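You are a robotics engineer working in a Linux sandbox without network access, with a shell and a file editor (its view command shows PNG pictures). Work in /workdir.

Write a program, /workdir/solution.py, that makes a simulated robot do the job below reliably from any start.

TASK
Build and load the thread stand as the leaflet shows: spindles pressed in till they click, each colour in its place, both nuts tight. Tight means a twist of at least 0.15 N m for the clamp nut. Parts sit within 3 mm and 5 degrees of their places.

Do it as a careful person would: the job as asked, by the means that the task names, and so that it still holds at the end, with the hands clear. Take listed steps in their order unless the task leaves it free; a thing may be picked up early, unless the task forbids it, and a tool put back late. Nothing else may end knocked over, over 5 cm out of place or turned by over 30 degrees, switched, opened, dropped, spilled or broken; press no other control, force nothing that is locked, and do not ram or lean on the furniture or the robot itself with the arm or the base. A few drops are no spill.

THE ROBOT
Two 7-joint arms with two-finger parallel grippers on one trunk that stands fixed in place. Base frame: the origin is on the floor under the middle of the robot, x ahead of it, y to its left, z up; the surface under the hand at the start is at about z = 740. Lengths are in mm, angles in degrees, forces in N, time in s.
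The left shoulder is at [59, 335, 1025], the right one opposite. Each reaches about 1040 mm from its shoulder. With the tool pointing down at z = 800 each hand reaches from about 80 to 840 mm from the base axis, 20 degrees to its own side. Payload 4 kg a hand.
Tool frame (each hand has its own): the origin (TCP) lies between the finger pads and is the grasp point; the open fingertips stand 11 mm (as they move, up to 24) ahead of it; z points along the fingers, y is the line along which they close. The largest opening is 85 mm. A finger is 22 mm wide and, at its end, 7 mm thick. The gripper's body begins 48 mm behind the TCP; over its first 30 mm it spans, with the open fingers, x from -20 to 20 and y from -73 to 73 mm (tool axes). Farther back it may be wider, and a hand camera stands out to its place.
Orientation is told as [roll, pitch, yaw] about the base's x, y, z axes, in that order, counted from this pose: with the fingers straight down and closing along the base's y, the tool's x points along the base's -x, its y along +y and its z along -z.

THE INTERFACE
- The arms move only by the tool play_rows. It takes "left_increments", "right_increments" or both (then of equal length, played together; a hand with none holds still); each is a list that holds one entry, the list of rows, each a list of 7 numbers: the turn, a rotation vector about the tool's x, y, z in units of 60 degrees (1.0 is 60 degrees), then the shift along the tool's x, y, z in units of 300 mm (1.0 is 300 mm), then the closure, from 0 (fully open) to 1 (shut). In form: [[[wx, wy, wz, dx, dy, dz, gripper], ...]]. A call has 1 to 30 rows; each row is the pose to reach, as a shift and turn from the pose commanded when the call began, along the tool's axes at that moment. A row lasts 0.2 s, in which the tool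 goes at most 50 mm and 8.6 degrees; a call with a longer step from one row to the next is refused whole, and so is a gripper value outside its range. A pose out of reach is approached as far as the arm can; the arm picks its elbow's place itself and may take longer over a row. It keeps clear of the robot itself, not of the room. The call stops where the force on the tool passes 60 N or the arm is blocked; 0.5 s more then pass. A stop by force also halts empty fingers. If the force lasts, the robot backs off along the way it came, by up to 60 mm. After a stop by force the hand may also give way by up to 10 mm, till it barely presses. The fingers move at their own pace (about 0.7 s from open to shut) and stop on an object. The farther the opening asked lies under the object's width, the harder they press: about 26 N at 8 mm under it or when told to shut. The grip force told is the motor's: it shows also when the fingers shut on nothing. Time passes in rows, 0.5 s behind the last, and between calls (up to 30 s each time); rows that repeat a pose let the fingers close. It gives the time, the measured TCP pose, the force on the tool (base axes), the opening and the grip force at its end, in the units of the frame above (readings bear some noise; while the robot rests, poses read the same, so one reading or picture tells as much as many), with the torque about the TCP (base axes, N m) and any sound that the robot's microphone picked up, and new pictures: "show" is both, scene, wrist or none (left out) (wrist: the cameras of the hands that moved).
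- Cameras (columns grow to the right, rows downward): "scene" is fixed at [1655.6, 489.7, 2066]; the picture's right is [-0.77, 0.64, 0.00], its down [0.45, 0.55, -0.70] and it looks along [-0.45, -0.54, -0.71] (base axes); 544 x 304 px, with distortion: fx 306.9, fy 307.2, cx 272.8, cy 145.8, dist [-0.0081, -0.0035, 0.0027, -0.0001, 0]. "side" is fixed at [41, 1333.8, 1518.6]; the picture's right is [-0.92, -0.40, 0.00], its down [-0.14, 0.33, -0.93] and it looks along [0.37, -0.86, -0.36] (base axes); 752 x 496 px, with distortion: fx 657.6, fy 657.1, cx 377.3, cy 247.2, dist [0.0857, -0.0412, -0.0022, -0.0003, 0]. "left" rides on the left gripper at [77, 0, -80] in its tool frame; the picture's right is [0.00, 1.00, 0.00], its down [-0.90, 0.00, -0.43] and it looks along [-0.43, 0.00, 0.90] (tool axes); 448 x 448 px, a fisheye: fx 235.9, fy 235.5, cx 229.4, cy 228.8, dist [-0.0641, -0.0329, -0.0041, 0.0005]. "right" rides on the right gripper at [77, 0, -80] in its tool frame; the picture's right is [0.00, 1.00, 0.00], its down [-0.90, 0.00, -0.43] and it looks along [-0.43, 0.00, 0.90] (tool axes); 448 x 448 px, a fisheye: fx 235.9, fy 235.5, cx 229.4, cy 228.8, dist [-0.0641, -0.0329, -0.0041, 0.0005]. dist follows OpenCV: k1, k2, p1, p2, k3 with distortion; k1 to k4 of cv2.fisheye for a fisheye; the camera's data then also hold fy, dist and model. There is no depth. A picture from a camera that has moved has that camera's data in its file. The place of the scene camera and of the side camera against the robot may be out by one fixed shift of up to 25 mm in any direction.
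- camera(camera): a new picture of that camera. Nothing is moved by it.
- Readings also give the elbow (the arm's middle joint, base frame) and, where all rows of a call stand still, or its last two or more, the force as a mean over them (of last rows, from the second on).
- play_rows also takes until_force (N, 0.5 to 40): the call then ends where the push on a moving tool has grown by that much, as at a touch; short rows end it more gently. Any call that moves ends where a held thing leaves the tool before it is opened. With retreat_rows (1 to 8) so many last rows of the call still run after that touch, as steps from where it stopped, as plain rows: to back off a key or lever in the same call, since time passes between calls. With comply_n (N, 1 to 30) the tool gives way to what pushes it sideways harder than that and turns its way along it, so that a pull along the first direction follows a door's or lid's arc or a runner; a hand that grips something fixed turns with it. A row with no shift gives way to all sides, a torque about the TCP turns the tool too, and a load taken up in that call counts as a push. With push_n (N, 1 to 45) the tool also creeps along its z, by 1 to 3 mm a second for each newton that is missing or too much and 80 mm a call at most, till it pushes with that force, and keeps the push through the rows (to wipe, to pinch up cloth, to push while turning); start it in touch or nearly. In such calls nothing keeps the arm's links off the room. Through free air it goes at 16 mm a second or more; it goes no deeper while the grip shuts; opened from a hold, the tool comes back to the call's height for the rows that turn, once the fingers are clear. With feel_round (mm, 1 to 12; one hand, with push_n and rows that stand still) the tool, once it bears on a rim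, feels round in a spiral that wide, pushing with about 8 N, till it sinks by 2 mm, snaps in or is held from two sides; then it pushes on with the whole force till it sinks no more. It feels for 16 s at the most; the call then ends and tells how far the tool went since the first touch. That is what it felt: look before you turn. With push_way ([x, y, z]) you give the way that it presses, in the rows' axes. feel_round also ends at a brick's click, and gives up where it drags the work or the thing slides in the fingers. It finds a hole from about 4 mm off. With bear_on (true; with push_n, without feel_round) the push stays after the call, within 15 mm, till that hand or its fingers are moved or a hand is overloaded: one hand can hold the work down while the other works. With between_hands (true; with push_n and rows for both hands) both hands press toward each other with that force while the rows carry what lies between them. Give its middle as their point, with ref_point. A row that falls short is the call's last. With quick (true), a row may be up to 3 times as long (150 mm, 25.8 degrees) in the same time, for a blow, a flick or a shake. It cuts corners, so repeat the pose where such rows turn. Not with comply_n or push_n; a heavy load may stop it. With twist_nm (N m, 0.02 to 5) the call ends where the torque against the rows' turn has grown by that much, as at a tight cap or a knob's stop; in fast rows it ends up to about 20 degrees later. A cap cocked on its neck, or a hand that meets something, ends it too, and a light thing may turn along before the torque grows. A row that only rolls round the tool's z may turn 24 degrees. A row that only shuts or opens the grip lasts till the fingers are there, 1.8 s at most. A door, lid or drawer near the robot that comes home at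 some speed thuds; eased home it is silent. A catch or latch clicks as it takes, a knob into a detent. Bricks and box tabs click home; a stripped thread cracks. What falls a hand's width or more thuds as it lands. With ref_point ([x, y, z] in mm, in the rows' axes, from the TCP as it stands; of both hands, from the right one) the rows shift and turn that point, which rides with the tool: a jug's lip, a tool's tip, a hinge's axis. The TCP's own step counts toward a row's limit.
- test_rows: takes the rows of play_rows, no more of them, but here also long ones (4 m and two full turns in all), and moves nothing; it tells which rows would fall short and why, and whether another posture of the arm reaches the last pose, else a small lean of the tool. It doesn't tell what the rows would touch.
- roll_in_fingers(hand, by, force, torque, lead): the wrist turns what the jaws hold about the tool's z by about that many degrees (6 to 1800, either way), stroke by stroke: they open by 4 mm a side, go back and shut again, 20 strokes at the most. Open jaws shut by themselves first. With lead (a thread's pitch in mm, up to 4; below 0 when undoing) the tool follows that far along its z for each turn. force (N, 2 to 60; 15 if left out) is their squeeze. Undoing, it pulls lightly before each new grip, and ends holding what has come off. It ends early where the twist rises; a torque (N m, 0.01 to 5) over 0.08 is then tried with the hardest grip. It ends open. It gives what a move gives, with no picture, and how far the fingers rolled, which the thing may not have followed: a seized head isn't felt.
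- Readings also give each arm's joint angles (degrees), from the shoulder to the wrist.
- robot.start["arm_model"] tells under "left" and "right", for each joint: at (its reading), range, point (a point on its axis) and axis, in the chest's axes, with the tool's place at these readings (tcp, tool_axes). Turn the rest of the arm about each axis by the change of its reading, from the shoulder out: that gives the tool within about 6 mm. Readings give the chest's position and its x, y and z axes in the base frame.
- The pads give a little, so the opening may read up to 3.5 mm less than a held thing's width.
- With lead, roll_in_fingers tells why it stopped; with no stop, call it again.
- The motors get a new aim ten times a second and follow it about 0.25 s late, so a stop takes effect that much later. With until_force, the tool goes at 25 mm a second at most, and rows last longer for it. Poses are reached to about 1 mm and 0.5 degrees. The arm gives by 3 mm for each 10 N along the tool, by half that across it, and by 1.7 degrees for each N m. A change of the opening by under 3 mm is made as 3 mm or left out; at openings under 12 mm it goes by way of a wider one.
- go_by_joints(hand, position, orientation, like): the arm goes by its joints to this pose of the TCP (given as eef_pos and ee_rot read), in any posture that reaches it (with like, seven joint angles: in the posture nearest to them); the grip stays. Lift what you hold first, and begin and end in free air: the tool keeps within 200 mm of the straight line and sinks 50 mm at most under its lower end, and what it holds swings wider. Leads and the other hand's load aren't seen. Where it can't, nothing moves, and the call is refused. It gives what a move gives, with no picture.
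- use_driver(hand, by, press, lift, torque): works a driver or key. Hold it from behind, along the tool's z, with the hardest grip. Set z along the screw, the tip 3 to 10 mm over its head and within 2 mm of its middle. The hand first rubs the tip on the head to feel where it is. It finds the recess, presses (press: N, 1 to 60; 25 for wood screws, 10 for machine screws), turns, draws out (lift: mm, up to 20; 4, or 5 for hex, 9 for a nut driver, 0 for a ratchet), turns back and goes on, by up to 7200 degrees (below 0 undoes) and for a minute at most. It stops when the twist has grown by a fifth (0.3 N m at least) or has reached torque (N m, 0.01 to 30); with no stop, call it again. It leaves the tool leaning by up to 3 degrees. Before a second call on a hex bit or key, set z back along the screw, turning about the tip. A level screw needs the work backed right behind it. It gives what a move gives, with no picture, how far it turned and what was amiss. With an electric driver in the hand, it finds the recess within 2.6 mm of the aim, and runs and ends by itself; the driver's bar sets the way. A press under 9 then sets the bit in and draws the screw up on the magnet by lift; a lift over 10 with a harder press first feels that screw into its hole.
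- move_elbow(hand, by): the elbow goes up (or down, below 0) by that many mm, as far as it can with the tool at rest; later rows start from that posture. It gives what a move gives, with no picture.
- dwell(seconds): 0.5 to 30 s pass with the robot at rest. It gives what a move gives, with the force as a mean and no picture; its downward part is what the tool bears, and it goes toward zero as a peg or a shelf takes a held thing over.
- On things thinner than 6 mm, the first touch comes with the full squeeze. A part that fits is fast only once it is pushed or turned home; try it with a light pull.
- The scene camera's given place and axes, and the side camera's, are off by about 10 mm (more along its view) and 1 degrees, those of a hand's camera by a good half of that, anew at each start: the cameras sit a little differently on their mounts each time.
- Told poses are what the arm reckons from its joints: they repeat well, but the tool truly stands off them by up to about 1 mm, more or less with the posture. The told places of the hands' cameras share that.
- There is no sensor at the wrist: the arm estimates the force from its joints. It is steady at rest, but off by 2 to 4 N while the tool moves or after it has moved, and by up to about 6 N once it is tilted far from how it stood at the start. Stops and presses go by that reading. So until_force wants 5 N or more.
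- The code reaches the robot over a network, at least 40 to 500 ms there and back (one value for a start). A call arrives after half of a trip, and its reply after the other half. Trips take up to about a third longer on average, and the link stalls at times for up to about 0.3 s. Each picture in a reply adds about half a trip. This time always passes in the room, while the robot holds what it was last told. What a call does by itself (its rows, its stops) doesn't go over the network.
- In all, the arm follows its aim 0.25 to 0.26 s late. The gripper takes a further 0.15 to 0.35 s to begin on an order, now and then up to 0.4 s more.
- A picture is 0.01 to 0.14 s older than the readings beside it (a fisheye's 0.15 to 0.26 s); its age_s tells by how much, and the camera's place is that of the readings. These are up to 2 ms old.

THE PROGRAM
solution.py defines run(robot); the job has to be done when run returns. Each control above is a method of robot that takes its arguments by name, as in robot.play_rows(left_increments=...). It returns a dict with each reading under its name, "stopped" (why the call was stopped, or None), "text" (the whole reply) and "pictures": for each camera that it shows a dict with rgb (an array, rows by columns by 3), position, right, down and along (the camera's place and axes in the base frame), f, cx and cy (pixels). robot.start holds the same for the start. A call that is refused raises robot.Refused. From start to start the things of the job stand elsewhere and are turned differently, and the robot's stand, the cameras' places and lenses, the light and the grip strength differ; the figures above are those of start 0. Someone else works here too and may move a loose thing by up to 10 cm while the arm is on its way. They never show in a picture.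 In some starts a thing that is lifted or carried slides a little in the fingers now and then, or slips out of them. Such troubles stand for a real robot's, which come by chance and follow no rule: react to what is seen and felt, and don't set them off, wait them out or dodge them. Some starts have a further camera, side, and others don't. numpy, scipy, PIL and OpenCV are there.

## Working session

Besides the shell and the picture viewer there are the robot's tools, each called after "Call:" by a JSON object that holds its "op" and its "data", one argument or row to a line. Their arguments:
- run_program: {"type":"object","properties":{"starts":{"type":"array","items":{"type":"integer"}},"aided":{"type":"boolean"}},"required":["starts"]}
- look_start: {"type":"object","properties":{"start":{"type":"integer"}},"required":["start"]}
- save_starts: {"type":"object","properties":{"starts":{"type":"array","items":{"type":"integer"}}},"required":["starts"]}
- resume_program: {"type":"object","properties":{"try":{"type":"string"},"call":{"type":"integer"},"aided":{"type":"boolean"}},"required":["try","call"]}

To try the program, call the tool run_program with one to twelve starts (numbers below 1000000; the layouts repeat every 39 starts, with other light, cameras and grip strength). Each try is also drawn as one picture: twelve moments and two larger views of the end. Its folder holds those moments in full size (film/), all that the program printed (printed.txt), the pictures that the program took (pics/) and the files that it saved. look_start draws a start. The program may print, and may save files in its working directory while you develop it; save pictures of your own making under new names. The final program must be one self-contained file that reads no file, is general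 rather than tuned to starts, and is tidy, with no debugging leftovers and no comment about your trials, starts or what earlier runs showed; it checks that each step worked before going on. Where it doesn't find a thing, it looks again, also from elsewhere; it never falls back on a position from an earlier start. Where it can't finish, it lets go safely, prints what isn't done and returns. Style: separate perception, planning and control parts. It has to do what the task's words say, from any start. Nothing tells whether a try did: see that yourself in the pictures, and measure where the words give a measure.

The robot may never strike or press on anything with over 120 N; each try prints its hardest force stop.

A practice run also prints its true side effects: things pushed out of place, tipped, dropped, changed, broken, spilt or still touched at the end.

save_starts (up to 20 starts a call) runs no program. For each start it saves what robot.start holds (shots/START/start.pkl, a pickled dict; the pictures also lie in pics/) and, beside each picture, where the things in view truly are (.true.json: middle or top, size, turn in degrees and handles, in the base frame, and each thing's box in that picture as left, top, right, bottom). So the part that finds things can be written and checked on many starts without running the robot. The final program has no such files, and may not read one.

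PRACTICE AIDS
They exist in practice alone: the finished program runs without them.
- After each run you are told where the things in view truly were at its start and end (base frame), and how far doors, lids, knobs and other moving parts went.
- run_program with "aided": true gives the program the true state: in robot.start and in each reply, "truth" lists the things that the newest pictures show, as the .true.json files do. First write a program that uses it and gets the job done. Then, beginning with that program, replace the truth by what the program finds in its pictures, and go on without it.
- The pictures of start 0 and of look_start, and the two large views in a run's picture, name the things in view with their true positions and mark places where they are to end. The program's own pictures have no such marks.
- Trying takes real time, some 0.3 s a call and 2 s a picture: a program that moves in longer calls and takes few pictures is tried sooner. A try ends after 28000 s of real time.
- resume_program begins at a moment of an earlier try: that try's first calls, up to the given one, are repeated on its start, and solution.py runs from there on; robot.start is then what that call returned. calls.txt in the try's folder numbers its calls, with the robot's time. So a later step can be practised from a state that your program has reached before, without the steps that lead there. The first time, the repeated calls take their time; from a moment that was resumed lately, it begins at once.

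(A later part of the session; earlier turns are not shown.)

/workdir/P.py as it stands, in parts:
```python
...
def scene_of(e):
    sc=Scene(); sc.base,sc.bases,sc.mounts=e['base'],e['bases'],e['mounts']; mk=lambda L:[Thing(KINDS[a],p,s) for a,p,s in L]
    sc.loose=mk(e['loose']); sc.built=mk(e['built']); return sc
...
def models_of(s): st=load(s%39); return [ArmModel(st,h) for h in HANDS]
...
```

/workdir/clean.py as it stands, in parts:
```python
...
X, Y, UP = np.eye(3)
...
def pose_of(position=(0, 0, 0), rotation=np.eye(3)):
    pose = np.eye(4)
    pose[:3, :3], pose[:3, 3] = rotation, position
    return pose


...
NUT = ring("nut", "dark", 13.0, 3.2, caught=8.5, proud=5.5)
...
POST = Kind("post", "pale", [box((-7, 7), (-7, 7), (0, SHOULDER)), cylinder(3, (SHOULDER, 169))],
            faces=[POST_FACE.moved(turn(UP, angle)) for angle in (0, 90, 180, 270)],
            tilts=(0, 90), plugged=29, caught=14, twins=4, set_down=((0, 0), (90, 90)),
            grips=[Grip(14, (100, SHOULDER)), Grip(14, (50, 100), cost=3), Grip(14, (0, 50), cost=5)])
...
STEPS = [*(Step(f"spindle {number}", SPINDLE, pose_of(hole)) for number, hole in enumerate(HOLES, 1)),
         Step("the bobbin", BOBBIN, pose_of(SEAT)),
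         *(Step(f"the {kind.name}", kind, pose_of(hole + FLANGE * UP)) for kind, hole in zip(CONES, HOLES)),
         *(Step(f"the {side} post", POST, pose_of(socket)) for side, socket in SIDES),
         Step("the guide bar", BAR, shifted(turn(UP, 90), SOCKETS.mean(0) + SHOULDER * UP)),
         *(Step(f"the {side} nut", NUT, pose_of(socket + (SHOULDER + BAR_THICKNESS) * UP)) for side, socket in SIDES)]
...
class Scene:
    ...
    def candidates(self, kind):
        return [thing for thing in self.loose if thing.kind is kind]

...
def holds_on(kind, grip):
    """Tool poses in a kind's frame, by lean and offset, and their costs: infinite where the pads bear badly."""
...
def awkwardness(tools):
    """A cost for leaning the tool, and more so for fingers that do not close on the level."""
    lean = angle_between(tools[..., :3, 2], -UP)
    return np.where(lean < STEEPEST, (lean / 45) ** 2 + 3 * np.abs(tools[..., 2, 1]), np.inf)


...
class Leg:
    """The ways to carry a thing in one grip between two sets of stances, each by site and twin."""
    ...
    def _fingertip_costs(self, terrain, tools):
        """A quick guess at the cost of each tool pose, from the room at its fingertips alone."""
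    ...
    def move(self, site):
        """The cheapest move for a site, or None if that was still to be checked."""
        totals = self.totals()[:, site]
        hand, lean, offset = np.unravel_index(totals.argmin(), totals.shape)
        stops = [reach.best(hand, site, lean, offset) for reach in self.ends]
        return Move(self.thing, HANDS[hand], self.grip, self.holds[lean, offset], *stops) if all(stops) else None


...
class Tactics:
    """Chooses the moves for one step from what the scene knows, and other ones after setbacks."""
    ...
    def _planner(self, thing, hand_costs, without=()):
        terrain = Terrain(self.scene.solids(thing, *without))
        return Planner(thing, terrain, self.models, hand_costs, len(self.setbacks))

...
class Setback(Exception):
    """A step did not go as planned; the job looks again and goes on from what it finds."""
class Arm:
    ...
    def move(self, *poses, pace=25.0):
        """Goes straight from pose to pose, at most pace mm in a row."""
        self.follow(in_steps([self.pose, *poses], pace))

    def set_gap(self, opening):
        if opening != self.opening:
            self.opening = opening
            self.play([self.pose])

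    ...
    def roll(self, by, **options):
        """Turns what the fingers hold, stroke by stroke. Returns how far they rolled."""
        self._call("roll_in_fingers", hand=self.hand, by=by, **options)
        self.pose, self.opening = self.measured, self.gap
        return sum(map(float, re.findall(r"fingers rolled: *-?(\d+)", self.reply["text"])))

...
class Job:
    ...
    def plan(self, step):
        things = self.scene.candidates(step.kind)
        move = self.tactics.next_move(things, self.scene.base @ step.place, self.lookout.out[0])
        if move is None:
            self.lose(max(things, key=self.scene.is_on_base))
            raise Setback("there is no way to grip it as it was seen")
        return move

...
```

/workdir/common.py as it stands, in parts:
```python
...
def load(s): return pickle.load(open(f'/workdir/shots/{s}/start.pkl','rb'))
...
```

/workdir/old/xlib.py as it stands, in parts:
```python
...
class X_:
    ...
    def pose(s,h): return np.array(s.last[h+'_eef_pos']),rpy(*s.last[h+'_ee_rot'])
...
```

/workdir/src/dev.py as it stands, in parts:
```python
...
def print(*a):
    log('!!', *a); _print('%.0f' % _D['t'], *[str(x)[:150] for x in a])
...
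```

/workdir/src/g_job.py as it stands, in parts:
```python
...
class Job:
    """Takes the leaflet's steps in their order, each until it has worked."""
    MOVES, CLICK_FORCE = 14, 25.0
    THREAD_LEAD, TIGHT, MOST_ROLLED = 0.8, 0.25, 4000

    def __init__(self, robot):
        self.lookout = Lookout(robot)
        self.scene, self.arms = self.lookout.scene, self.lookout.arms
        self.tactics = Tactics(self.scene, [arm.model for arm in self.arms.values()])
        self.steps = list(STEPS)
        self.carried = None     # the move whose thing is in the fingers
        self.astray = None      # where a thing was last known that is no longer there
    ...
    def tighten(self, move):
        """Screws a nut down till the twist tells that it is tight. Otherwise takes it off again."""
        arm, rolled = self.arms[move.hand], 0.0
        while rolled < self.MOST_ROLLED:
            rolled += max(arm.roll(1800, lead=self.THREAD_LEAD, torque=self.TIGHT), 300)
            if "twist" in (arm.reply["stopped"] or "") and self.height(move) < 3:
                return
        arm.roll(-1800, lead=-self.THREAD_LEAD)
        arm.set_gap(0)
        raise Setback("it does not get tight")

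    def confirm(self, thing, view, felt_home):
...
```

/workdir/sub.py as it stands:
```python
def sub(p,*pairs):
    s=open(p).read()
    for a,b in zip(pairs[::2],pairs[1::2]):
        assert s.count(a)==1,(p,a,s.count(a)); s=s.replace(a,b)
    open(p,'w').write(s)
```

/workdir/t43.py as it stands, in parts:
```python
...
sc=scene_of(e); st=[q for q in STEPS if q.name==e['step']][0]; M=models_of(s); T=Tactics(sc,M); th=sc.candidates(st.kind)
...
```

```bash
cd /workdir && cat src/dev.py | head -100; ls runs | tail -30; grep -n -i "roll_in" runs/016_start43/log.txt | cut -c1-420 | head -30
```

```text
# ---- development hooks (not part of the final program)
import pickle as _pickle, time as _time, traceback as _tb
_log = open('log.txt', 'w'); _D = dict(views=[], events=[], truth=None, t=0.0, t0=_time.time())
def _f(a, n=1): return str(np.round(np.asarray(a, float), n).tolist()).replace(' ', '')
def log(*a):
    _log.write('%6.1f ' % _D['t'] + ' '.join(map(str, a)) + '\n'); _log.flush()
_print = print
def print(*a):
    log('!!', *a); _print('%.0f' % _D['t'], *[str(x)[:150] for x in a])
_NAMES = {'spindle': 'cone spindle', 'bobbin': 'spare bobbin', 'nut': 'clamp nut', 'guide bar': 'thread guide bar', 'post': 'square post'}
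def _true(thing, truth=None):
    n = _NAMES.get(thing.kind.name, thing.kind.name.replace('cone', 'mini cone'))
    T = [t for t in (truth or _D['truth'] or []) if t['name'] == n]
    if not T: return 'no truth'
    t = min(T, key=lambda t: norm(thing.middle - t['centre']))
    return 'true-seen %s tilt %s/%.0f' % (_f(np.array(t['centre']) - thing.middle), t['tilt'], thing.tilt)
def _save():
    _pickle.dump(dict(views=_D['views'], events=_D['events']), open('dev.pkl', 'wb'))
def _things(ts): return [(t.kind.name, t.pose.copy(), float(t.support)) for t in ts]
def _event(name, scene, **kw):
    _D['events'].append(dict(name=name, t=_D['t'], truth=_D['truth'], base=scene.base, bases=dict(scene.bases), mounts=dict(scene.mounts), loose=_things(scene.loose), built=_things(scene.built), **kw))
def _wrap(cls, name):
    def deco(f):
        old = getattr(cls, name); setattr(cls, name, lambda self, *a, **k: f(old, self, *a, **k))
    return deco
class _Robot:
    def __init__(s, r): s.r = r; s.start = r.start; s.Refused = r.Refused
    def __getattr__(s, name):
        def call(**kw):
            o = getattr(s.r, name)(**kw)
            if o.get('truth'): _D['truth'] = o['truth']
            if 'time' in o: _D['t'] = o['time']
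            if name != 'camera':
                h = kw.get('hand') or ('left' if 'left_increments' in kw else 'right')
                rows = kw.get(h + '_increments', [[]])[0]; opt = {k: v for k, v in kw.items() if 'increments' not in k and k not in ('push_way', 'position', 'orientation', 'like', 'hand')}
                extra = [l[:160] for l in o['text'].split('\n') if l and not l.startswith(('left_', 'right_', 'time', 'chest')) and 'joints allow' not in l]
                log('    >', name[:4], h[0], len(rows), opt or '', _f(o[h + '_eef_pos']), _f(o[h + '_ee_rot'], 0), 'F', _f(o[h + '_wrist_force'], 0), 'gap', o[h + '_finger_gap'], extra or '')
            return o
        return call
@_wrap(Scene, 'view')
def _(old, self, picture, hand, tool, gap):
    v = old(self, picture, hand, tool, gap); v.n = len(_D['views'])
    p = {k: picture[k] for k in ('position', 'right', 'down', 'along', 'f', 'fy', 'cx', 'cy', 'dist')}
    p['png'] = cv2.imencode('.png', np.ascontiguousarray(picture['rgb']))[1]
    _D['views'].append(dict(pic=p, hand=hand, tool=tool, gap=gap, t=_D['t'], truth=_D['truth'])); return v
@_wrap(Scene, 'find_base')
def _(old, self, views):
    r = old(self, views); log('base', r and _f(self.base[:3, 3])); return r
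@_wrap(Scene, 'calibrate')
def _(old, self, hand, views):
    r = old(self, hand, views); log('calibrate', hand, r and (_f(self.bases[hand][:3, 3]), _f(angle_about(UP, X, self.bases[hand][:3, 0]), 2), _f(self.mounts[hand]))); return r
@_wrap(Scene, 'follow_base')
def _(old, self, views):
    b = self.base; old(self, views); log('follow base', _f((self.base - b)[:3, 3]))
@_wrap(Scene, 'find_parts')
def _(old, self, views, kinds, centre, half, shunned=()):
    _event('search', self, views=[v.n for v in views], kinds=[k.name for k in kinds], centre=centre, half=half, least=0)
    lack = [k.name for k in kinds if self.lacking(k)]
    t = _time.time(); r = old(self, views, kinds, centre, half, shunned); log('search', lack if len(lack) < 5 else len(lack), _f(centre, 0), _f(half, 0), 'views', views[0].n if views else '', len(views), '%.0fs' % (_time.time() - t))
    T = sum((_D['views'][v.n]['truth'] or [] for v in views), [])
    for th in r: log('  found', th.kind.name, _f(th.middle, 0), '%.2f' % th.support, 'tilt %.0f' % th.tilt, _true(th, T))
    _save(); return r
@_wrap(Scene, 'recheck')
def _(old, self, thing, view):
    _event('recheck', self, index=self.loose.index(thing), views=[view.n], earlier=[v.n for v in thing.views]); m = thing.middle
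    r = old(self, thing, view); log('recheck', r, thing.kind.name, 'view', view.n, '%.2f' % thing.support, 'moved', _f(thing.middle - m), _true(thing)); return r
@_wrap(Scene, 'shows_in_place')
def _(old, self, thing, views):
    _event('in_place', self, index=self.built.index(thing) if thing in self.built else None, views=[v.n for v in views])
    r = old(self, thing, views); log('in place', r, 'view', views[0].n, _true(thing)); _save(); return r
_hold_in = hold_in
def hold_in(view, kind, hold):
    _event('hold', _D['scene'], views=[view.n], kind=kind.name, hold=hold)
    r = _hold_in(view, kind, hold); a, b = (Thing(kind, view.tool @ inverse(h)) for h in (hold, hold if r is None else r))
    log('hold view', view.n, 'NONE' if r is None else 'change', _f(b.middle - a.middle), '%.1f' % angle_between(a.pose[:3, 2], b.pose[:3, 2]), _true(b)); return r
def _tell(what, m, t):
    tilt = lambda p: '%.0f' % angle_between((p.pose @ m.hold)[:3, 2], -UP)
    log('PLAN', what, m.thing.kind.name, m.hand, 'direct' if m.rest is None else 'detour to %s tilt %.0f' % (_f(m.end.pose[:3, 3], 0), angle_between(m.end.pose[:3, 2], UP)), 'cost %.1f' % m.cost, 'from', _f(m.thing.middle, 0), 'tilt %.0f' % m.thing.tilt, 'tool', tilt(m.start), tilt(m.end), 'hold', _f(m.hold[:3, 3]), 'w', m.grip.width, m.start.opening, m.end.opening, '%.1fs' % (_time.time() - t), 'real %.0f' % (_time.time() - _D['t0']))
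@_wrap(Job, 'plan')
def _(old, self, step):
    _D['scene'] = self.scene; _event('plan', self.scene, step=step.name, busy=self.lookout.out[0]); t = _time.time(); m = old(self, step)
    _tell(step.name + ':', m, t); return m
@_wrap(Tactics, 'way_to_drop_off')
def _(old, self, move):
    t = _time.time(); m = old(self, move); _tell('DROP OFF', m, t); return m
@_wrap(Job, 'height')
def _(old, self, move):
    r = old(self, move); log('height %.1f' % r); return r
_run = run
def run(robot):
    try: _run(_Robot(robot))
    except Exception: log(_tb.format_exc()); _print(_tb.format_exc()[-600:])
    log('END real %.0f' % (_time.time() - _D['t0'])); _save()
import ctypes as _ct
try: _ct.CDLL('libc.so.6').mallopt(-3, 1500000)
except Exception: pass
014_start21
014_start3
014_start31
014_start5
014_start6
014_start9
015_start13
015_start17
015_start2
015_start20
015_start21
015_start23
015_start29
015_start3
015_start31
015_start4
015_start5
015_start9
016_start43
016_start45
016_start48
016_start52
016_start56
016_start58
016_start59
016_start62
016_start68
016_start72
016_start73
016_start75
```

```bash
cd /workdir && cat t43.py; cat P.py | head -80; cat lg.sh mk.sh
```

```text
from P import *
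import P
# t43.py start time : replays the first plan at or after a time
s=int(sys.argv[1]); D=dev(s); e=[e for e in D['events'] if e['name']=='plan' and e['t']>=float(sys.argv[2])][int(sys.argv[3]) if len(sys.argv)>3 else 0]; del D['views']
sc=scene_of(e); st=[q for q in STEPS if q.name==e['step']][0]; M=models_of(s); T=Tactics(sc,M); th=sc.candidates(st.kind)
print(e['t'],st.name,[(t.middle.round(1),t.pose[:3,2],t.pose[:3,0]) for t in th]); pickle.dump((e,s),open('tmp/plan.pkl','wb'))
_f=Planner._first_of
def f(legs,costs=0.,rests=None,limit=np.inf):
    print('  legs',[(l.grip.span,[r.least.min().round(1) for r in l.ends],l.totals().min().round(1)) for l in legs],'rest tilt',None if rests is None else angle_between(rests[0,0,:3,2],UP).round(),end=' ')
    r=_f(legs,costs,rests,limit); print('->',r and round(r.cost,1)); return r
Planner._first_of=staticmethod(f)
m=T.next_move(th,sc.base@st.place,e['busy']); print(m and (m.hand,m.cost,m.end.pose[:3,3]))
# offline access to the program's parts
import sys,time
from common import *
exec(''.join(open('/workdir/src/'+f).read() for f in ('a_geometry.py','b_hand.py','b_kit.py','c_sight.py','c_scene.py','d_motion.py','d_grasp.py')))
np.set_printoptions(precision=2,suppress=True,linewidth=200)
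def views_of(s):
    d=data(s); bench=d['C']+grid(np.arange(-200,121,20),np.arange(-400,401,20),(-18,))
    V=[]
    for sh in d['shots']:
        v=View(sh['pic'],sh['hand'],sh['tool'],sh['gap'],np.zeros(6),bench); v.tag=sh['tag']; v.side=sh['hand']; V.append(v)
    return d,V
def draw(view,things,centre=None,r=40,size=240,txt=None):
    c=view.project(things[0].middle if centre is None else centre); k=size/(2*r)
    M=np.array([[k,0,size/2-k*c[0]],[0,k,size/2-k*c[1]]]); im=cv2.warpAffine(view.rgb,M,(size,size),flags=cv2.INTER_CUBIC)
    for t in things:
        p,_,_=outline(t.kind,apply(inverse(t.pose),view.eye),3.0)
        for u in (view.project(apply(t.pose,p))-c)*k+size/2: cv2.circle(im,(int(round(u[0])),int(round(u[1]))),1,(0,255,0),-1)
    return label(im,txt) if txt is not None else im
def calibrated(s):
    d,V=views_of(s); f=f'/workdir/tmp/cal{s}.pkl'
    try: M=pickle.load(open(f,'rb'))
    except OSError:
        M={h:calibrate([v for v in V if v.side==h],pose_of(d['C'])) for h in HANDS}; pickle.dump(M,open(f,'wb'))
    for v in V: v.remount(M[v.side][1])
    return d,V,M
KINDS={k.name:k for k in [*CONES,SPINDLE,NUT,BOBBIN,POST,BAR,BASE]}
def dev(path):
    if isinstance(path,int): path=sorted(glob.glob(f'/workdir/runs/*_start{path}'))[-1]
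    D=pickle.load(open(path+'/dev.pkl','rb')); D['path']=path; return D
def scene_of(e):
    sc=Scene(); sc.base,sc.bases,sc.mounts=e['base'],e['bases'],e['mounts']; mk=lambda L:[Thing(KINDS[a],p,s) for a,p,s in L]
    sc.loose=mk(e['loose']); sc.built=mk(e['built']); return sc
def view_of(D,n,sc):
    v=D['views'][n]; p=dict(v['pic']); p['rgb']=cv2.imdecode(p['png'],1); w=sc.view(p,v['hand'],v['tool'],v['gap']); w.n=n; w.truth=v['truth']; return w
def models_of(s): st=load(s%39); return [ArmModel(st,h) for h in HANDS]
NAMES={'spindle':'cone spindle','bobbin':'spare bobbin','nut':'clamp nut','guide bar':'thread guide bar','post':'square post'}
def true_of(thing,truth):
    n=NAMES.get(thing.kind.name,thing.kind.name.replace('cone','mini cone')); T=[t for t in truth or [] if t['name']==n]
    return min(T,key=lambda t:norm(thing.middle-t['centre'])) if T else None
def err(thing,truth):
    t=true_of(thing,truth)
    return 'no truth' if t is None else '%s tilt %s/%.0f'%((np.array(t['centre'])-thing.middle).round(1).tolist(),t['tilt'],thing.tilt)
#!/bin/bash
# lg.sh start from to [width] [run]: the log between two times, shortened
d=$(ls -d /workdir/runs/${5:-*}_start$1 | tail -1)
awk -v a=$2 -v b=$3 '$1>=a && $1<=b' $d/log.txt | sed "s/; the commanded.*//; s/stopped in row/row/; s/(right hand)//; s/(left hand)//; s/the force on the tool changed by as much as was asked/TOUCH/; s/{'until_force'/{uf/; s/ real [0-9]*//; s/\.0\b//g; s/the [a-z]* tool went since the first touch/went/; s/'//g; s/  */ /g; s/> play //; s/hardest press of base, trunk or arm so far/hp/; s/it sank and bears again, or is held from two sides/SANK/" | cut -c1-${4:-170}
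#!/bin/bash
# mk.sh seeds... : runs the mock on two processors and sums up
cd /workdir; export OMP_NUM_THREADS=1
echo "$@" | tr ' ' '\n' | xargs -P2 -I{} sh -c 'timeout 900 python3 mock.py {} ${TROUBLE:-0} | tail -1 | tr "\n" " "; echo detours $(grep -c detour tmp/m{}/log.txt); grep -E "!!|MOCK|Error" tmp/m{}/log.txt | cut -c8-90 | sed "s/Setback with//; s/hits.*/hits/" | uniq -c | head -${N:-6}'
```

```bash
cd /workdir && grep -n "> roll" runs/016_start43/log.txt | cut -c1-420 | head -12; echo; grep -n -B8 -A6 "> roll" runs/016_start56/log.txt | cut -c1-360 | head -50
```

```text
509:1154.7     > roll l 0 {'by': 1800, 'lead': 0.8, 'torque': 0.25} [604.8,163.1,947.0] [0.0,0.0,-20.0] F [-1.0,-1.0,0.0] gap 38.7 ['fingers rolled: 760.0', 'strokes: 5']
510:1215.6     > roll l 0 {'by': 1800, 'lead': 0.8, 'torque': 0.25} [604.1,163.6,945.4] [0.0,-0.0,-20.0] F [-1.0,-1.0,-0.0] gap 38.7 ['fingers rolled: 720.0', 'strokes: 5']
511:1284.4     > roll l 0 {'by': 1800, 'lead': 0.8, 'torque': 0.25} [604.9,163.3,943.8] [-0.0,-1.0,46.0] F [-1.0,-1.0,-0.0] gap 38.7 ['fingers rolled: 682.0', 'strokes: 6', 'stopped: the twist at the wrist rose to the torque asked for']
530:1378.1     > roll r 0 {'by': 1800, 'lead': 0.8, 'torque': 0.25} [603.8,-92.9,947.6] [1.0,0.0,19.0] F [-1.0,-2.0,-0.0] gap 38.1 ['fingers rolled: 900.0', 'strokes: 6']
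531:1451.8     > roll r 0 {'by': 1800, 'lead': 0.8, 'torque': 0.25} [606.5,-93.7,946.9] [0.0,-0.0,29.0] F [-0.0,-0.0,0.0] gap 38.1 ['fingers rolled: 890.0', 'strokes: 6']
532:1502.1     > roll r 0 {'by': 1800, 'lead': 0.8, 'torque': 0.25} [604.4,-94.0,947.0] [0.0,0.0,-165.0] F [-2.0,-2.0,0.0] gap 38.1 ['fingers rolled: 373.0', 'strokes: 5', 'stopped: the twist at the wrist rose to the torque asked for']
534:1513.8     > roll r 0 {'by': 1800, 'lead': 0.8, 'torque': 0.25} [604.4,-93.9,947.1] [0.0,-0.0,-169.0] F [0.0,-1.0,1.0] gap 38.1 ['fingers rolled: 2.0', 'strokes: 2', 'stopped: the twist at the wrist rose to the torque asked for']
536:1525.6     > roll r 0 {'by': 1800, 'lead': 0.8, 'torque': 0.25} [604.4,-93.8,947.2] [0.0,-0.0,-172.0] F [1.0,-4.0,-0.0] gap 38.1 ['fingers rolled: 1.0', 'strokes: 2', 'stopped: the twist at the wrist rose to the torque asked for']
538:1537.9     > roll r 0 {'by': 1800, 'lead': 0.8, 'torque': 0.25} [604.5,-93.7,947.3] [0.0,-0.0,-174.0] F [1.0,-1.0,-0.0] gap 38.1 ['fingers rolled: 2.0', 'strokes: 2', 'stopped: the twist at the wrist rose to the torque asked for']
540:1550.8     > roll r 0 {'by': 1800, 'lead': 0.8, 'torque': 0.25} [604.6,-93.7,947.4] [0.0,-0.0,-177.0] F [0.0,-1.0,-0.0] gap 38.1 ['fingers rolled: 2.0', 'strokes: 2', 'stopped: the twist at the wrist rose to the torque asked for']
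542:1562.7     > roll r 0 {'by': 1800, 'lead': 0.8, 'torque': 0.25} [604.8,-93.6,947.3] [0.0,-0.0,-178.0] F [-1.0,-1.0,0.0] gap 38.1 ['fingers rolled: 1.0', 'strokes: 2', 'stopped: the twist at the wrist rose to the torque asked for']
544:1574.3     > roll r 0 {'by': 1800, 'lead': 0.8, 'torque': 0.25} [604.7,-93.5,947.4] [0.0,-0.0,180.0] F [-0.0,-2.0,-0.0] gap 38.1 ['fingers rolled: 1.0', 'strokes: 2', 'stopped: the twist at the wrist rose to the torque asked for']

440- 954.5     > play r 1  [456.2,-490.4,780.6] [0.0,-0.0,150.0] F [-1.0,0.0,1.0] gap 24.8 
441- 961.6     > play r 30  [518.6,-143.5,980.8] [-1.0,1.0,-86.0] F [-1.0,1.0,-2.0] gap 24.8 
442- 965.3     > play r 14  [556.1,63.5,986.3] [-0.0,0.0,-20.0] F [1.0,0.0,-0.0] gap 24.8 
443- 965.3 hold view 100 change [0.5,0.1,0.4] 0.1 no truth
444- 966.9     > play r 1  [554.9,63.6,986.3] [-0.0,0.0,-20.0] F [-1.0,0.0,-0.0] gap 24.8 
445- 970.4     > play r 13 {'until_force': 10.0} [556.3,63.0,948.2] [0.0,0.0,-20.0] F [0.0,0.0,0.0] gap 24.8 ["stopped in row 13 (right hand): the force on the tool changed by as much as was asked; the commanded pose now lies on the row's line, as far along as the tool g"]
446- 970.4 height 5.8
447- 970.4 height 5.8
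448:1036.3     > roll r 0 {'by': 1800, 'lead': 0.8, 'torque': 0.25} [554.3,63.3,945.7] [0.0,0.0,50.0] F [-0.0,0.0,-0.0] gap 38.1 ['fingers rolled: 1010.0', 'strokes: 6']
449:1110.3     > roll r 0 {'by': 1800, 'lead': 0.8, 'torque': 0.25} [555.6,61.6,943.6] [1.0,-0.0,50.0] F [-1.0,1.0,-0.0] gap 38.1 ['fingers rolled: 900.0', 'strokes: 6']
450:1149.5     > roll r 0 {'by': 1800, 'lead': 0.8, 'torque': 0.25} [555.3,62.9,943.3] [-1.0,-0.0,-160.0] F [-3.0,1.0,-1.0] gap 37.5 ['fingers rolled: 245.0', 'strokes: 4', 'stopped: the twist at the wrist rose to the torque asked for']
451-1149.5 height 0.9
452-1151.1     > play r 1  [555.3,62.9,943.3] [-1.0,-0.0,-160.0] F [-3.0,1.0,-1.0] gap 40.9 
453-1152.9     > play r 4  [555.2,62.3,1013.6] [-1.0,-0.0,-160.0] F [-1.0,0.0,-3.0] gap 40.9 
454-1154.6     > play r 1  [555.3,62.3,1013.4] [-1.0,-0.0,-160.0] F [-0.0,0.0,-2.0] gap 85.2 
455-1154.6 PLAN the right nut: nut right direct cost 3.9 from [368.0,-259.0,759.0] tilt 0 tool 0 0 hold [-0.0,0.0,28.0] w 26.0 40.0 40.0 0.3s real 2686
456-1159.4     > play r 14  [367.3,-258.8,850.1] [0.0,0.0,180.0] F [-0.0,1.0,-1.0] gap 85.2 
--
460-1165.8     > play r 9 {'until_force': 10.0} [367.4,-258.4,780.8] [0.0,0.0,180.0] F [-1.0,0.0,1.0] gap 40.0 
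461-1167.4     > play r 1  [367.1,-258.4,780.6] [0.0,0.0,180.0] F [-1.0,0.0,1.0] gap 25.7 
462-1171.9     > play r 17  [555.6,-192.5,988.2] [0.0,-0.0,160.0] F [-1.0,1.0,-2.0] gap 25.7 
463-1171.9 hold view 103 change [-0.2,0.2,0.7] 0.2 no truth
464-1174.5     > play r 1  [555.5,-193.7,987.3] [-0.0,0.0,160.0] F [-0.0,-0.0,-1.0] gap 25.7 
465-1177.9     > play r 13 {'until_force': 10.0} [556.3,-192.9,948.0] [-0.0,0.0,160.0] F [1.0,-1.0,-1.0] gap 25.7 ["stopped in row 13 (right hand): the force on the tool changed by as much as was asked; the commanded pose now lies on the row's line, as far along as the tool g"]
466-1177.9 height 5.9
467-1177.9 height 5.9
468:1240.7     > roll r 0 {'by': 1800, 'lead': 0.8, 'torque': 0.25} [554.1,-191.3,946.6] [-1.0,0.0,0.0] F [-1.0,-1.0,-2.0] gap 38.4 ['fingers rolled: 880.0', 'strokes: 6']
469:1301.8     > roll r 0 {'by': 1800, 'lead': 0.8, 'torque': 0.25} [554.1,-191.8,945.1] [-0.0,0.0,0.0] F [0.0,-0.0,-1.0] gap 38.1 ['fingers rolled: 720.0', 'strokes: 5']
470:1365.1     > roll r 0 {'by': 1800, 'lead': 0.8, 'torque': 0.25} [554.6,-192.1,943.8] [1.0,-0.0,149.0] F [1.0,-0.0,-1.0] gap 38.1 ['fingers rolled: 553.0', 'strokes: 6', 'stopped: the twist at the wrist rose to the torque asked for']
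471-1365.1 height 1.7
472-1368.0     > play r 1  [554.6,-192.1,943.8] [1.0,-0.0,149.0] F [1.0,-0.0,-1.0] gap 41.2 
473-1369.9     > play r 4  [554.8,-191.9,1013.7] [1.0,-0.0,149.0] F [0.0,0.0,-1.0] gap 41.2 
474-1371.8     > play r 1  [554.8,-191.9,1013.8] [1.0,-0.0,149.0] F [0.0,0.0,-1.0] gap 85.2 
475-1377.7     > play r 22  [329.7,-479.6,1100.3] [0.0,0.0,-90.0] F [-1.0,0.0,-1.0] gap 85.2 
476-1377.7 END real 3454
```

```bash
cd /workdir && for s in 43 45 48 52 56 58 59 62 68 72 73 75; do echo == $s; grep '!!' runs/016_start$s/log.txt | cut -c1-130 | head -12; done
```

```text
== 43
 951.2 !! Setback with the right post: the right hand did not get there: stopped in row 6 (right hand): the held thing left the to
1658.3 !! Setback with the right nut: it does not get tight
1660.7 !! Setback with the right nut: the right hand did not get there: stopped in row 4 (right hand): the held thing left the too
2080.0 !! Stopped: the right nut is not to be found. Not done: the right nut.
== 45
 280.5 !! Setback with spindle 2: the right hand did not get there: stopped in row 5 (right hand): the held thing left the tool; t
 828.9 !! Setback with the white cone: it is not where it was seen
 933.3 !! Setback with the purple cone: the left hand did not get there: stopped in row 11 (left hand): the held thing left the to
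 936.9 !! Setback with the purple cone: it has slipped out of the fingers
1073.3 !! Setback with the right post: the right hand did not get there: stopped in row 4 (right hand): the held thing left the to
1539.5 !! Setback with the left nut: it does not get tight
2006.9 !! Setback with the right nut: it does not get tight
2079.1 !! Setback with the right nut: it does not go home
2083.4 !! Setback with the right nut: the right hand did not get there: stopped in row 13 (right hand): the held thing left the to
2363.8 !! Setback with the right nut: it is not where it was seen
2611.5 !! Setback with the right nut: it is not where it was seen
2903.3 !! Setback with the right nut: it is not where it was seen
== 48
 576.2 !! Setback with the red cone: the left hand did not get there: stopped in row 5 (left hand): the held thing left the tool; 
 577.8 !! Setback with the red cone: the left hand did not get there: stopped in row 2 (left hand): the held thing left the tool; 
 806.2 !! Setback with the left post: it has slid in the fingers
 895.8 !! Setback with the left post: it does not go home
 948.3 !! Setback with the right post: there is no way to grip it as it was seen
 992.5 !! Setback with the right post: there is no way to grip it as it was seen
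1031.4 !! Setback with the right post: there is no way to grip it as it was seen
1083.0 !! Setback with the right post: there is no way to grip it as it was seen
1592.7 !! Setback with the right post: there is no way to grip it as it was seen
2090.9 !! Setback with the right post: there is no way to grip it as it was seen
2571.6 !! Setback with the right post: there is no way to grip it as it was seen
3078.2 !! Setback with the right post: there is no way to grip it as it was seen
== 52
 262.8 !! Setback with spindle 2: the right hand did not get there: stopped in row 6 (right hand): the held thing left the tool; t
 546.4 !! Setback with spindle 6: the right arm finds no way there
 556.6 !! Setback with spindle 6: the right arm finds no way there
 565.0 !! Setback with spindle 6: the right arm finds no way there
 584.5 !! Setback with spindle 6: the right arm finds no way there
 598.0 !! Setback with spindle 6: the right arm finds no way there
 608.0 !! Setback with spindle 6: the right arm finds no way there
 618.9 !! Setback with spindle 6: the right arm finds no way there
 645.6 !! Setback with spindle 6: the right arm finds no way there
 654.5 !! Setback with spindle 6: the right arm finds no way there
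1481.7 !! Setback with the left nut: it does not get tight
1589.8 !! Setback with the left nut: it does not get tight
== 56
== 58
 544.3 !! Setback with spindle 6: the right hand did not get there: stopped in row 11 (right hand): the held thing left the tool; 
 777.1 !! Setback with the blue cone: the left hand did not get there: stopped in row 7 (left hand): the held thing left the tool;
== 59
1822.3 !! Setback with the right nut: it does not get tight
1824.4 !! Setback with the right nut: the right hand did not get there: stopped in row 4 (right hand): the held thing left the too
2266.1 !! Stopped: the right nut is not to be found. Not done: the right nut.
== 62
 249.6 !! Setback with spindle 1: it does not go home
 343.6 !! Setback with spindle 2: the robot refused a move: it found no way there; nothing moved
1348.2 !! Setback with the right post: there is no way to grip it as it was seen
1390.2 !! Setback with the right post: there is no way to grip it as it was seen
1432.3 !! Setback with the right post: there is no way to grip it as it was seen
2033.9 !! Setback with the right post: there is no way to grip it as it was seen
2587.6 !! Setback with the right post: there is no way to grip it as it was seen
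3142.1 !! Setback with the right post: there is no way to grip it as it was seen
3683.9 !! Setback with the right post: there is no way to grip it as it was seen
4234.4 !! Setback with the right post: there is no way to grip it as it was seen
4762.9 !! Setback with the right post: there is no way to grip it as it was seen
== 68
 623.4 !! Setback with spindle 6: the right hand did not get there: stopped in row 13 (right hand): the held thing left the tool; 
1101.7 !! Setback with the right post: the right hand did not get there: stopped in row 13 (right hand): the held thing left the t
1520.2 !! Setback with the right nut: it is not where it was seen
== 72
== 73
 364.6 !! Setback with spindle 3: the right hand did not get there: stopped in row 27 (right hand): the held thing left the tool; 
 889.6 !! Setback with the yellow cone: the left hand did not get there: stopped in row 5 (left hand): the held thing left the too
== 75
```

```bash
cd /workdir && cat > e1.py <<'EOF'
from sub import sub
sub('src/g_job.py', '''        """Screws a nut down till the twist tells that it is tight. Otherwise takes it off again."""
        arm, rolled = self.arms[move.hand], 0.0
        while rolled < self.MOST_ROLLED:
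            rolled += max(arm.roll(1800, lead=self.THREAD_LEAD, torque=self.TIGHT), 300)
            if "twist" in (arm.reply["stopped"] or "") and self.height(move) < 3:
                return
        arm.roll(-1800, lead=-self.THREAD_LEAD)
        arm.set_gap(0)
        raise Setback("it does not get tight")
''', '''        """Screws a nut down till the twist tells that it is tight. The hand follows it down its thread."""
        arm = self.arms[move.hand]
        start, height, sunk = arm.pose[:3, 3], self.height(move), 0.0
        for _ in range(self.ROLLS):
            sunk += arm.roll(1800, lead=self.THREAD_LEAD, torque=self.TIGHT) / 360 * self.THREAD_LEAD
            if "twist" in (arm.reply["stopped"] or "") and height - sunk < 4:
                return
            arm.move(pose_of(start - min(sunk, NUT.proud) * UP, arm.pose[:3, :3]))
        raise Setback("it does not get tight")
''', "THREAD_LEAD, TIGHT, MOST_ROLLED = 0.8, 0.25, 4000", "THREAD_LEAD, TIGHT, ROLLS = 0.8, 0.25, 6")
EOF
python3 e1.py; export OMP_NUM_THREADS=1; timeout 300 python3 t43.py 48 900; ./lg.sh 48 770 950 200
```

```text
917.9 the left post [(array([503.3, 360.7, 757.8]), array([ 0.39,  0.92, -0.  ]), array([-0., -0., -1.])), (array([ 713.1, -136.4,  836.5]), array([0., 0., 1.]), array([ 0.94, -0.33, -0.  ]))]
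  legs [((100, 150.0), [np.float64(inf), np.float64(inf)], np.float64(inf))] rest tilt None -> None
  legs [((100, 150.0), [np.float64(0.2), np.float64(0.2)], np.float64(0.8))] rest tilt None -> 0.8
('right', np.float64(0.7741945613460226), array([555.48, 163.07, 756.09]))
 770.1 l 1 [577,312.2,801.2] [0,0,170] F [1,-2,1] gap 39.2 
 777 l 30 [514.7,-36.7,901.3] [0,-0,40] F [1,-2,2] gap 38.8 
 777.8 l 1 [514.7,-36.6,901.3] [0,-0,40] F [0,-2,1] gap 38.8 
 777.8 hold view 93 change [0.3,-0.3,-0.2] 0.6 true-seen [-0,0.9,0] tilt 0/1
 779.1 l 1 [514.7,-36.5,901.6] [0,1,40] F [1,-2,-0] gap 38.8 
 784.4 l 22 {uf: 10} [515.2,-36.3,823.8] [0,0,40] F [1,-2,1] gap 38.8 ["row 22 : TOUCH
 784.4 height 0.7
 784.4 height 0.7
 785.6 l 1 [515.2,-36.3,823.8] [0,0,40] F [2,-2,1] gap 52.8 
 787.2 l 4 [515,-35.4,893.8] [0,0,40] F [1,-2,0] gap 52.8 
 788.6 l 1 [515,-35.5,893.7] [0,0,40] F [1,-2,1] gap 85.2 
 788.6 in place True view 94 true-seen [-0.4,-0.4,0.3] tilt 0/0
 788.6 PLAN the left post: post left direct cost 1.2 from [621,-195,837] tilt 0 tool 30 30 hold [-3.7,0,137.3] w 14 28 28 0.6s
 792.2 l 10 [599.3,-195.1,954.9] [-0,-30,0] F [1,-2,1] gap 85.2 
 792.2 recheck True post view 95 0.88 moved [-1.3,0.3,-0] true-seen [0.7,-0.4,-0.6] tilt 0/0
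 794.2 l 1 [599.3,-195,955.2] [-0,-30,0] F [1,-2,1] gap 28 
 795.4 l 2 [598.3,-194.5,919.6] [-0,-30,0] F [0,-2,0] gap 28 
 797.8 l 9 {uf: 10} [615.4,-194.6,889.3] [0,-30,-0] F [-0,0,1] gap 28 
 799 l 1 [615.3,-193.9,889.2] [0,-30,-0] F [-0,-0,2] gap 14 
 805.2 l 27 [555.7,159.4,956.5] [0,-30,90] F [0,-3,0] gap 5.6 
 805.2 hold view 96 change [1.1,-2.3,-0.1] 2.2 true-seen [0.4,-5.2,-38.8] tilt 12/2
 806.2 l 1 [555.2,158.5,957.3] [1,-32,89] F [-0,-4,2] gap 5.6 
 806.2 !! Setback with the left post: it has slid in the fingers
 806.2 PLAN DROP OFF post left detour to [472,283,753] tilt 0 cost 2.1 from [619,-195,837] tilt 0 tool 32 32 hold [-3.7,0.6,137.1] w 14 28 28 0.5s
 809.5 l 10 [470.1,280.9,950.5] [0,-32,60] F [-1,-3,1] gap 5.6 
 809.5 hold view 97 change [-0.7,-1.8,0.3] 2.1 true-seen [-1.9,-2.2,-39.2] tilt 10/2
 810.5 l 1 [469.9,281.2,949.9] [1,-34,59] F [-0,-2,-0] gap 5.6 
 812.8 l 17 {uf: 10} [470.6,280.4,928] [1,-34,59] F [0,-2,0] gap 5.6 ["row 9 : TOUCH
 814.2 l 1 [470.6,280.3,928] [1,-34,59] F [1,-2,0] gap 28 
 815.8 l 4 [460.5,263.6,992.3] [1,-34,59] F [-1,-2,0] gap 28 
 817.4 l 1 [460.7,263.6,992] [1,-34,59] F [-1,-2,0] gap 85.2 
 817.4 recheck False post view 98 0.00 moved [0,0,0] true-seen [30.7,77.6,-77.5] tilt 90/0
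 820.7 l 12 [427.3,283.5,985.5] [0,-19,0] F [1,-2,1] gap 85.2 
 825 l 17 [536.8,473,984] [10,17,91] F [1,-2,2] gap 85.2 
 827.4 l 8 [552.7,253.2,977.4] [14,-14,74] F [0,-3,1] gap 85.2 
 827.4 search [post] [472,283,752] [190,190] views 99 3 11s
 827.4 found post [503,361,757] 0.93 tilt 90 true-seen [0.1,0.2,1.7] tilt 90/90
 839.2 l 17 [540.3,340.9,876.8] [5,-19,-16] F [1,-2,1] gap 85.2 
 845.4 l 26 [525.9,477.9,876] [10,17,91] F [2,-2,1] gap 85.2 
 847.8 l 8 [521.4,405.8,873.7] [10,-17,89] F [1,-2,1] gap 85.2 
 847.8 search [post] [503,361,757] [110,110] views 102 3 2s
 847.8 found post [503,361,758] 0.94 tilt 90 true-seen [-0.3,0.3,1.2] tilt 90/90
 847.8 PLAN the left post: post right direct cost 1.5 from [621,-275,837] tilt 0 tool 20 20 hold [-2.1,0,139.7] w 14 28 28 0.4s
 852.9 l 10 [330,480.3,1100.2] [0,0,90] F [0,-1,0] gap 85.2 
 856.2 r 12 [620.9,-260.5,959.5] [0,-20,-90] F [0,0,-1] gap 84.8 
 856.2 recheck True post view 105 0.77 moved [-0.2,-0.9,-0] true-seen [-0.4,0.8,-0.6] tilt 0/0
 858.4 r 1 [620.7,-260.6,959.7] [0,-20,-90] F [0,0,-1] gap 27.6 
 859.4 r 2 [620.4,-261.5,924.5] [0,-20,-89] F [0,1,-1] gap 27.6 
 861.8 r 9 {uf: 10} [620.3,-273.6,891.9] [0,-20,-89] F [1,1,-0] gap 27.6 
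 863 r 1 [620.3,-273.5,892.1] [0,-20,-89] F [0,1,-0] gap 14 
 869.9 r 30 [569.9,65.4,1018.8] [-9,-7,129] F [1,1,-0] gap 14 
 872.9 r 12 [556.1,160.5,959.5] [0,-20,90] F [1,-1,-0] gap 14 
 872.9 hold view 106 change [0.6,-1.3,-0.1] 1.3 true-seen [-0.6,1.6,0.1] tilt 0/1
 873.8 r 1 [555.3,160.2,960.4] [0,-21,90] F [1,-1,-1] gap 14 
 876.9 r 18 {uf: 10} [556.2,161,925.5] [0,-22,90] F [-1,-1,1] gap 14 ["row 13 : TOUCH
 876.9 height 29
 894.1 r 6 {push_n: 12, feel_round: 7} [550.4,159.7,923.9] [-1,-21,90] F [3,-3,8] gap 14 [went: [-5.5, -1, -1.5]]
 895.8 r 7 {uf: 5} [550.7,160.7,924] [-1,-22,90] F [0,-1,1] gap 14 ["row 5 : TOUCH
 895.8 height 27.5
 895.8 !! Setback with the left post: it does not go home
 895.8 PLAN DROP OFF post right detour to [715,-137,753] tilt 0 cost 1.7 from [620,-276,837] tilt 0 tool 21 21 hold [-2.3,0.4,140.1] w 14 28 28 0.3s
 902.9 r 30 [646.4,-13.4,983.4] [5,7,-124] F [0,1,-1] gap 14 
 907.6 r 20 [713.3,-136.2,952.7] [0,-22,-20] F [-0,-0,-1] gap 14 
 907.6 hold view 107 change [2.8,-0.4,0] 2.5 true-seen [-1.2,0.9,1.8] tilt 2/3
 908.7 r 1 [712,-135.8,952.8] [0,-19,-20] F [1,-0,-2] gap 14 
 912.7 r 17 {uf: 10} [712.4,-136.6,890.3] [0,-19,-20] F [-2,0,4] gap 14 
 913.5 r 1 [711.9,-136.5,890.3] [0,-19,-20] F [-0,0,-0] gap 14 
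 914.7 r 1 [712,-136.4,890.2] [0,-18,-20] F [-0,1,-0] gap 28.4 
 916.2 r 4 [700.9,-133.5,959] [0,-18,-20] F [0,1,-1] gap 28.4 
 917.9 r 1 [701.3,-133,958.5] [0,-19,-20] F [0,1,-0] gap 84.8 
 917.9 recheck True post view 108 0.98 moved [-2.2,0.8,0] true-seen [-0.1,0.4,-0.5] tilt 0/0
 917.9 PLAN the left post: post right direct cost 2.2 from [713,-136,837] tilt 0 tool 20 20 hold [-2.1,0,139.7] w 14 28 28 0.4s
 919.9 r 3 [700.4,-131.7,959.6] [-0,-20,-20] F [0,1,-0] gap 84.8 
 919.9 recheck True post view 109 0.99 moved [0,0.1,0.5] true-seen [-0.1,0.4,-1] tilt 0/0
 921.9 r 1 [700.5,-131.7,959.6] [-0,-20,-20] F [0,1,-0] gap 27.6 
 922.8 r 2 [699.7,-131,924.2] [-0,-20,-20] F [0,1,-0] gap 27.6 
 925.2 r 9 {uf: 10} [711.6,-135.5,891.8] [-0,-20,-20] F [1,1,-0] gap 27.6 
 926.6 r 1 [711.6,-135.4,891.9] [-0,-20,-20] F [1,1,0] gap 14 
 933.5 r 30 [604.8,67,969] [-12,4,166] F [1,-1,-1] gap 14 
 938.3 r 21 [555.7,160.6,958.8] [0,-20,90] F [0,-0,-0] gap 14 
 938.3 hold view 110 change [0.7,-1,0.1] 1.2 true-seen [-1.4,0.7,0] tilt 0/1
 942.6 r 18 {uf: 10} [555.6,161,895.7] [0,-22,90] F [1,-2,6] gap 14 
 943.4 r 1 [555.6,161,895.8] [0,-22,90] F [2,-1,1] gap 14 
 943.4 height 0
 943.4 height 0
 944.8 r 1 [555.6,160.9,895.7] [0,-22,90] F [1,-0,0] gap 28.4 
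 946.5 r 4 [556.1,148.6,963.9] [0,-21,90] F [-0,0,-1] gap 28.4 
 948.3 r 1 [555.8,148.8,963.5] [0,-21,90] F [-0,0,-1] gap 85.2 
 948.3 in place True view 111 true-seen [-0.7,0.3,-0.9] tilt 0/0
 948.3 !! Setback with the right post: there is no way to grip it as it was seen
```

```bash
cd /workdir && export OMP_NUM_THREADS=1; timeout 300 python3 t43.py 48 945; cat > t44.py <<'EOF'
from P import *
e,s=pickle.load(open('tmp/plan.pkl','rb')); sc=scene_of(e); M=models_of(s); T=Tactics(sc,M); th=sc.candidates(POST)[0]
pl=T._planner(th,[0,0]); g=POST.grips[0]; H,C=holds_on(POST,g)
print(H.shape,np.isfinite(C).sum(1))
st=pl.starts; print(st.shape); 
for tw in st[0]:
    tools=tw@H[:,0]; print(tw[:3,1],awkwardness(tools).round(1))
place=sc.base@[q for q in STEPS if q.name==e['step']][0].place
for tw in (place@POST.symmetries)[:1]:
    tools=tw@H[:,0]; print(tw[:3,1],awkwardness(tools).round(1))
L=Leg.__new__(Leg); L.grip=g
for stances in (st,(place@POST.symmetries)[None]):
    samples=stances.reshape(-1,1,4,4); out=np.full(C.shape,np.inf); o=np.isfinite(C)
    out[o]=L._fingertip_costs(pl.terrain,samples@H[o]).min(0); print(np.isfinite(out).sum(1))
EOF
python3 t44.py
```

```text
948.3 the right post [(array([503.3, 360.7, 757.8]), array([ 0.39,  0.92, -0.  ]), array([-0., -0., -1.]))]
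  legs [((100, 150.0), [np.float64(inf), np.float64(inf)], np.float64(inf))] rest tilt None -> None
  legs [((100, 150.0), [np.float64(inf), np.float64(inf)], np.float64(inf)), ((100, 150.0), [np.float64(0.2), np.float64(0.2)], np.float64(0.4))] rest tilt 0.0 -> None
  legs [((50, 100), [np.float64(inf), np.float64(inf)], np.float64(inf)), ((100, 150.0), [np.float64(0.2), np.float64(0.2)], np.float64(0.4))] rest tilt 0.0 -> None
  legs [((0, 50), [np.float64(inf), np.float64(inf)], np.float64(inf)), ((100, 150.0), [np.float64(0.2), np.float64(0.2)], np.float64(0.4))] rest tilt 0.0 -> None
  legs [((100, 150.0), [np.float64(0.2), np.float64(0.2)], np.float64(3.0)), ((100, 150.0), [np.float64(inf), np.float64(inf)], np.float64(inf))] rest tilt 90.0 -> None
  legs [((50, 100), [np.float64(0.2), np.float64(0.2)], np.float64(6.0)), ((100, 150.0), [np.float64(inf), np.float64(inf)], np.float64(inf))] rest tilt 90.0 -> None
  legs [((0, 50), [np.float64(0.2), np.float64(0.2)], np.float64(7.0)), ((100, 150.0), [np.float64(inf), np.float64(inf)], np.float64(inf))] rest tilt 90.0 -> None
None
(31, 270, 4, 4) [  0   0   0   0  28 174 193 189 188 191 162 119  87  73  60  68  60  73  87 119 162 191 188 189 193 174  28   0   0   0   0]
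(1, 4, 4, 4)
[-0.92  0.39  0.  ] [1.8 1.2 0.8 0.4 0.2 0.  0.  0.1 0.2 0.5 0.8 1.2 1.8 2.4 inf inf inf inf inf inf inf inf inf inf inf inf inf inf inf inf inf]
[0. 0. 1.] [inf inf inf inf inf inf inf inf inf inf inf inf inf inf inf inf inf inf inf inf inf inf inf inf inf inf inf inf inf inf inf]
[ 0.92 -0.39 -0.  ] [inf inf inf inf inf inf inf inf inf inf inf inf inf inf inf inf inf 2.4 1.8 1.2 0.8 0.5 0.2 0.1 0.  0.  0.2 0.4 0.8 1.2 1.8]
[-0. -0. -1.] [inf inf inf inf inf inf inf inf inf inf inf inf inf inf inf inf inf inf inf inf inf inf inf inf inf inf inf inf inf inf inf]
[-0.  1. -0.] [inf inf inf inf inf inf inf inf 2.4 1.8 1.2 0.8 0.4 0.2 0.  0.  0.  0.2 0.4 0.8 1.2 1.8 2.4 inf inf inf inf inf inf inf inf]
[ 0  0  0  0  0  0 13  0  0  0  0  0  0  0  0  0  0  0  0  0  0  0  0  0 13  0  0  0  0  0  0]
[  0   0   0   0   0   0   0   0 188 191 162 119  87  73  60  68  60  73  87 119 162 191 188   0   0   0   0   0   0   0   0]
```

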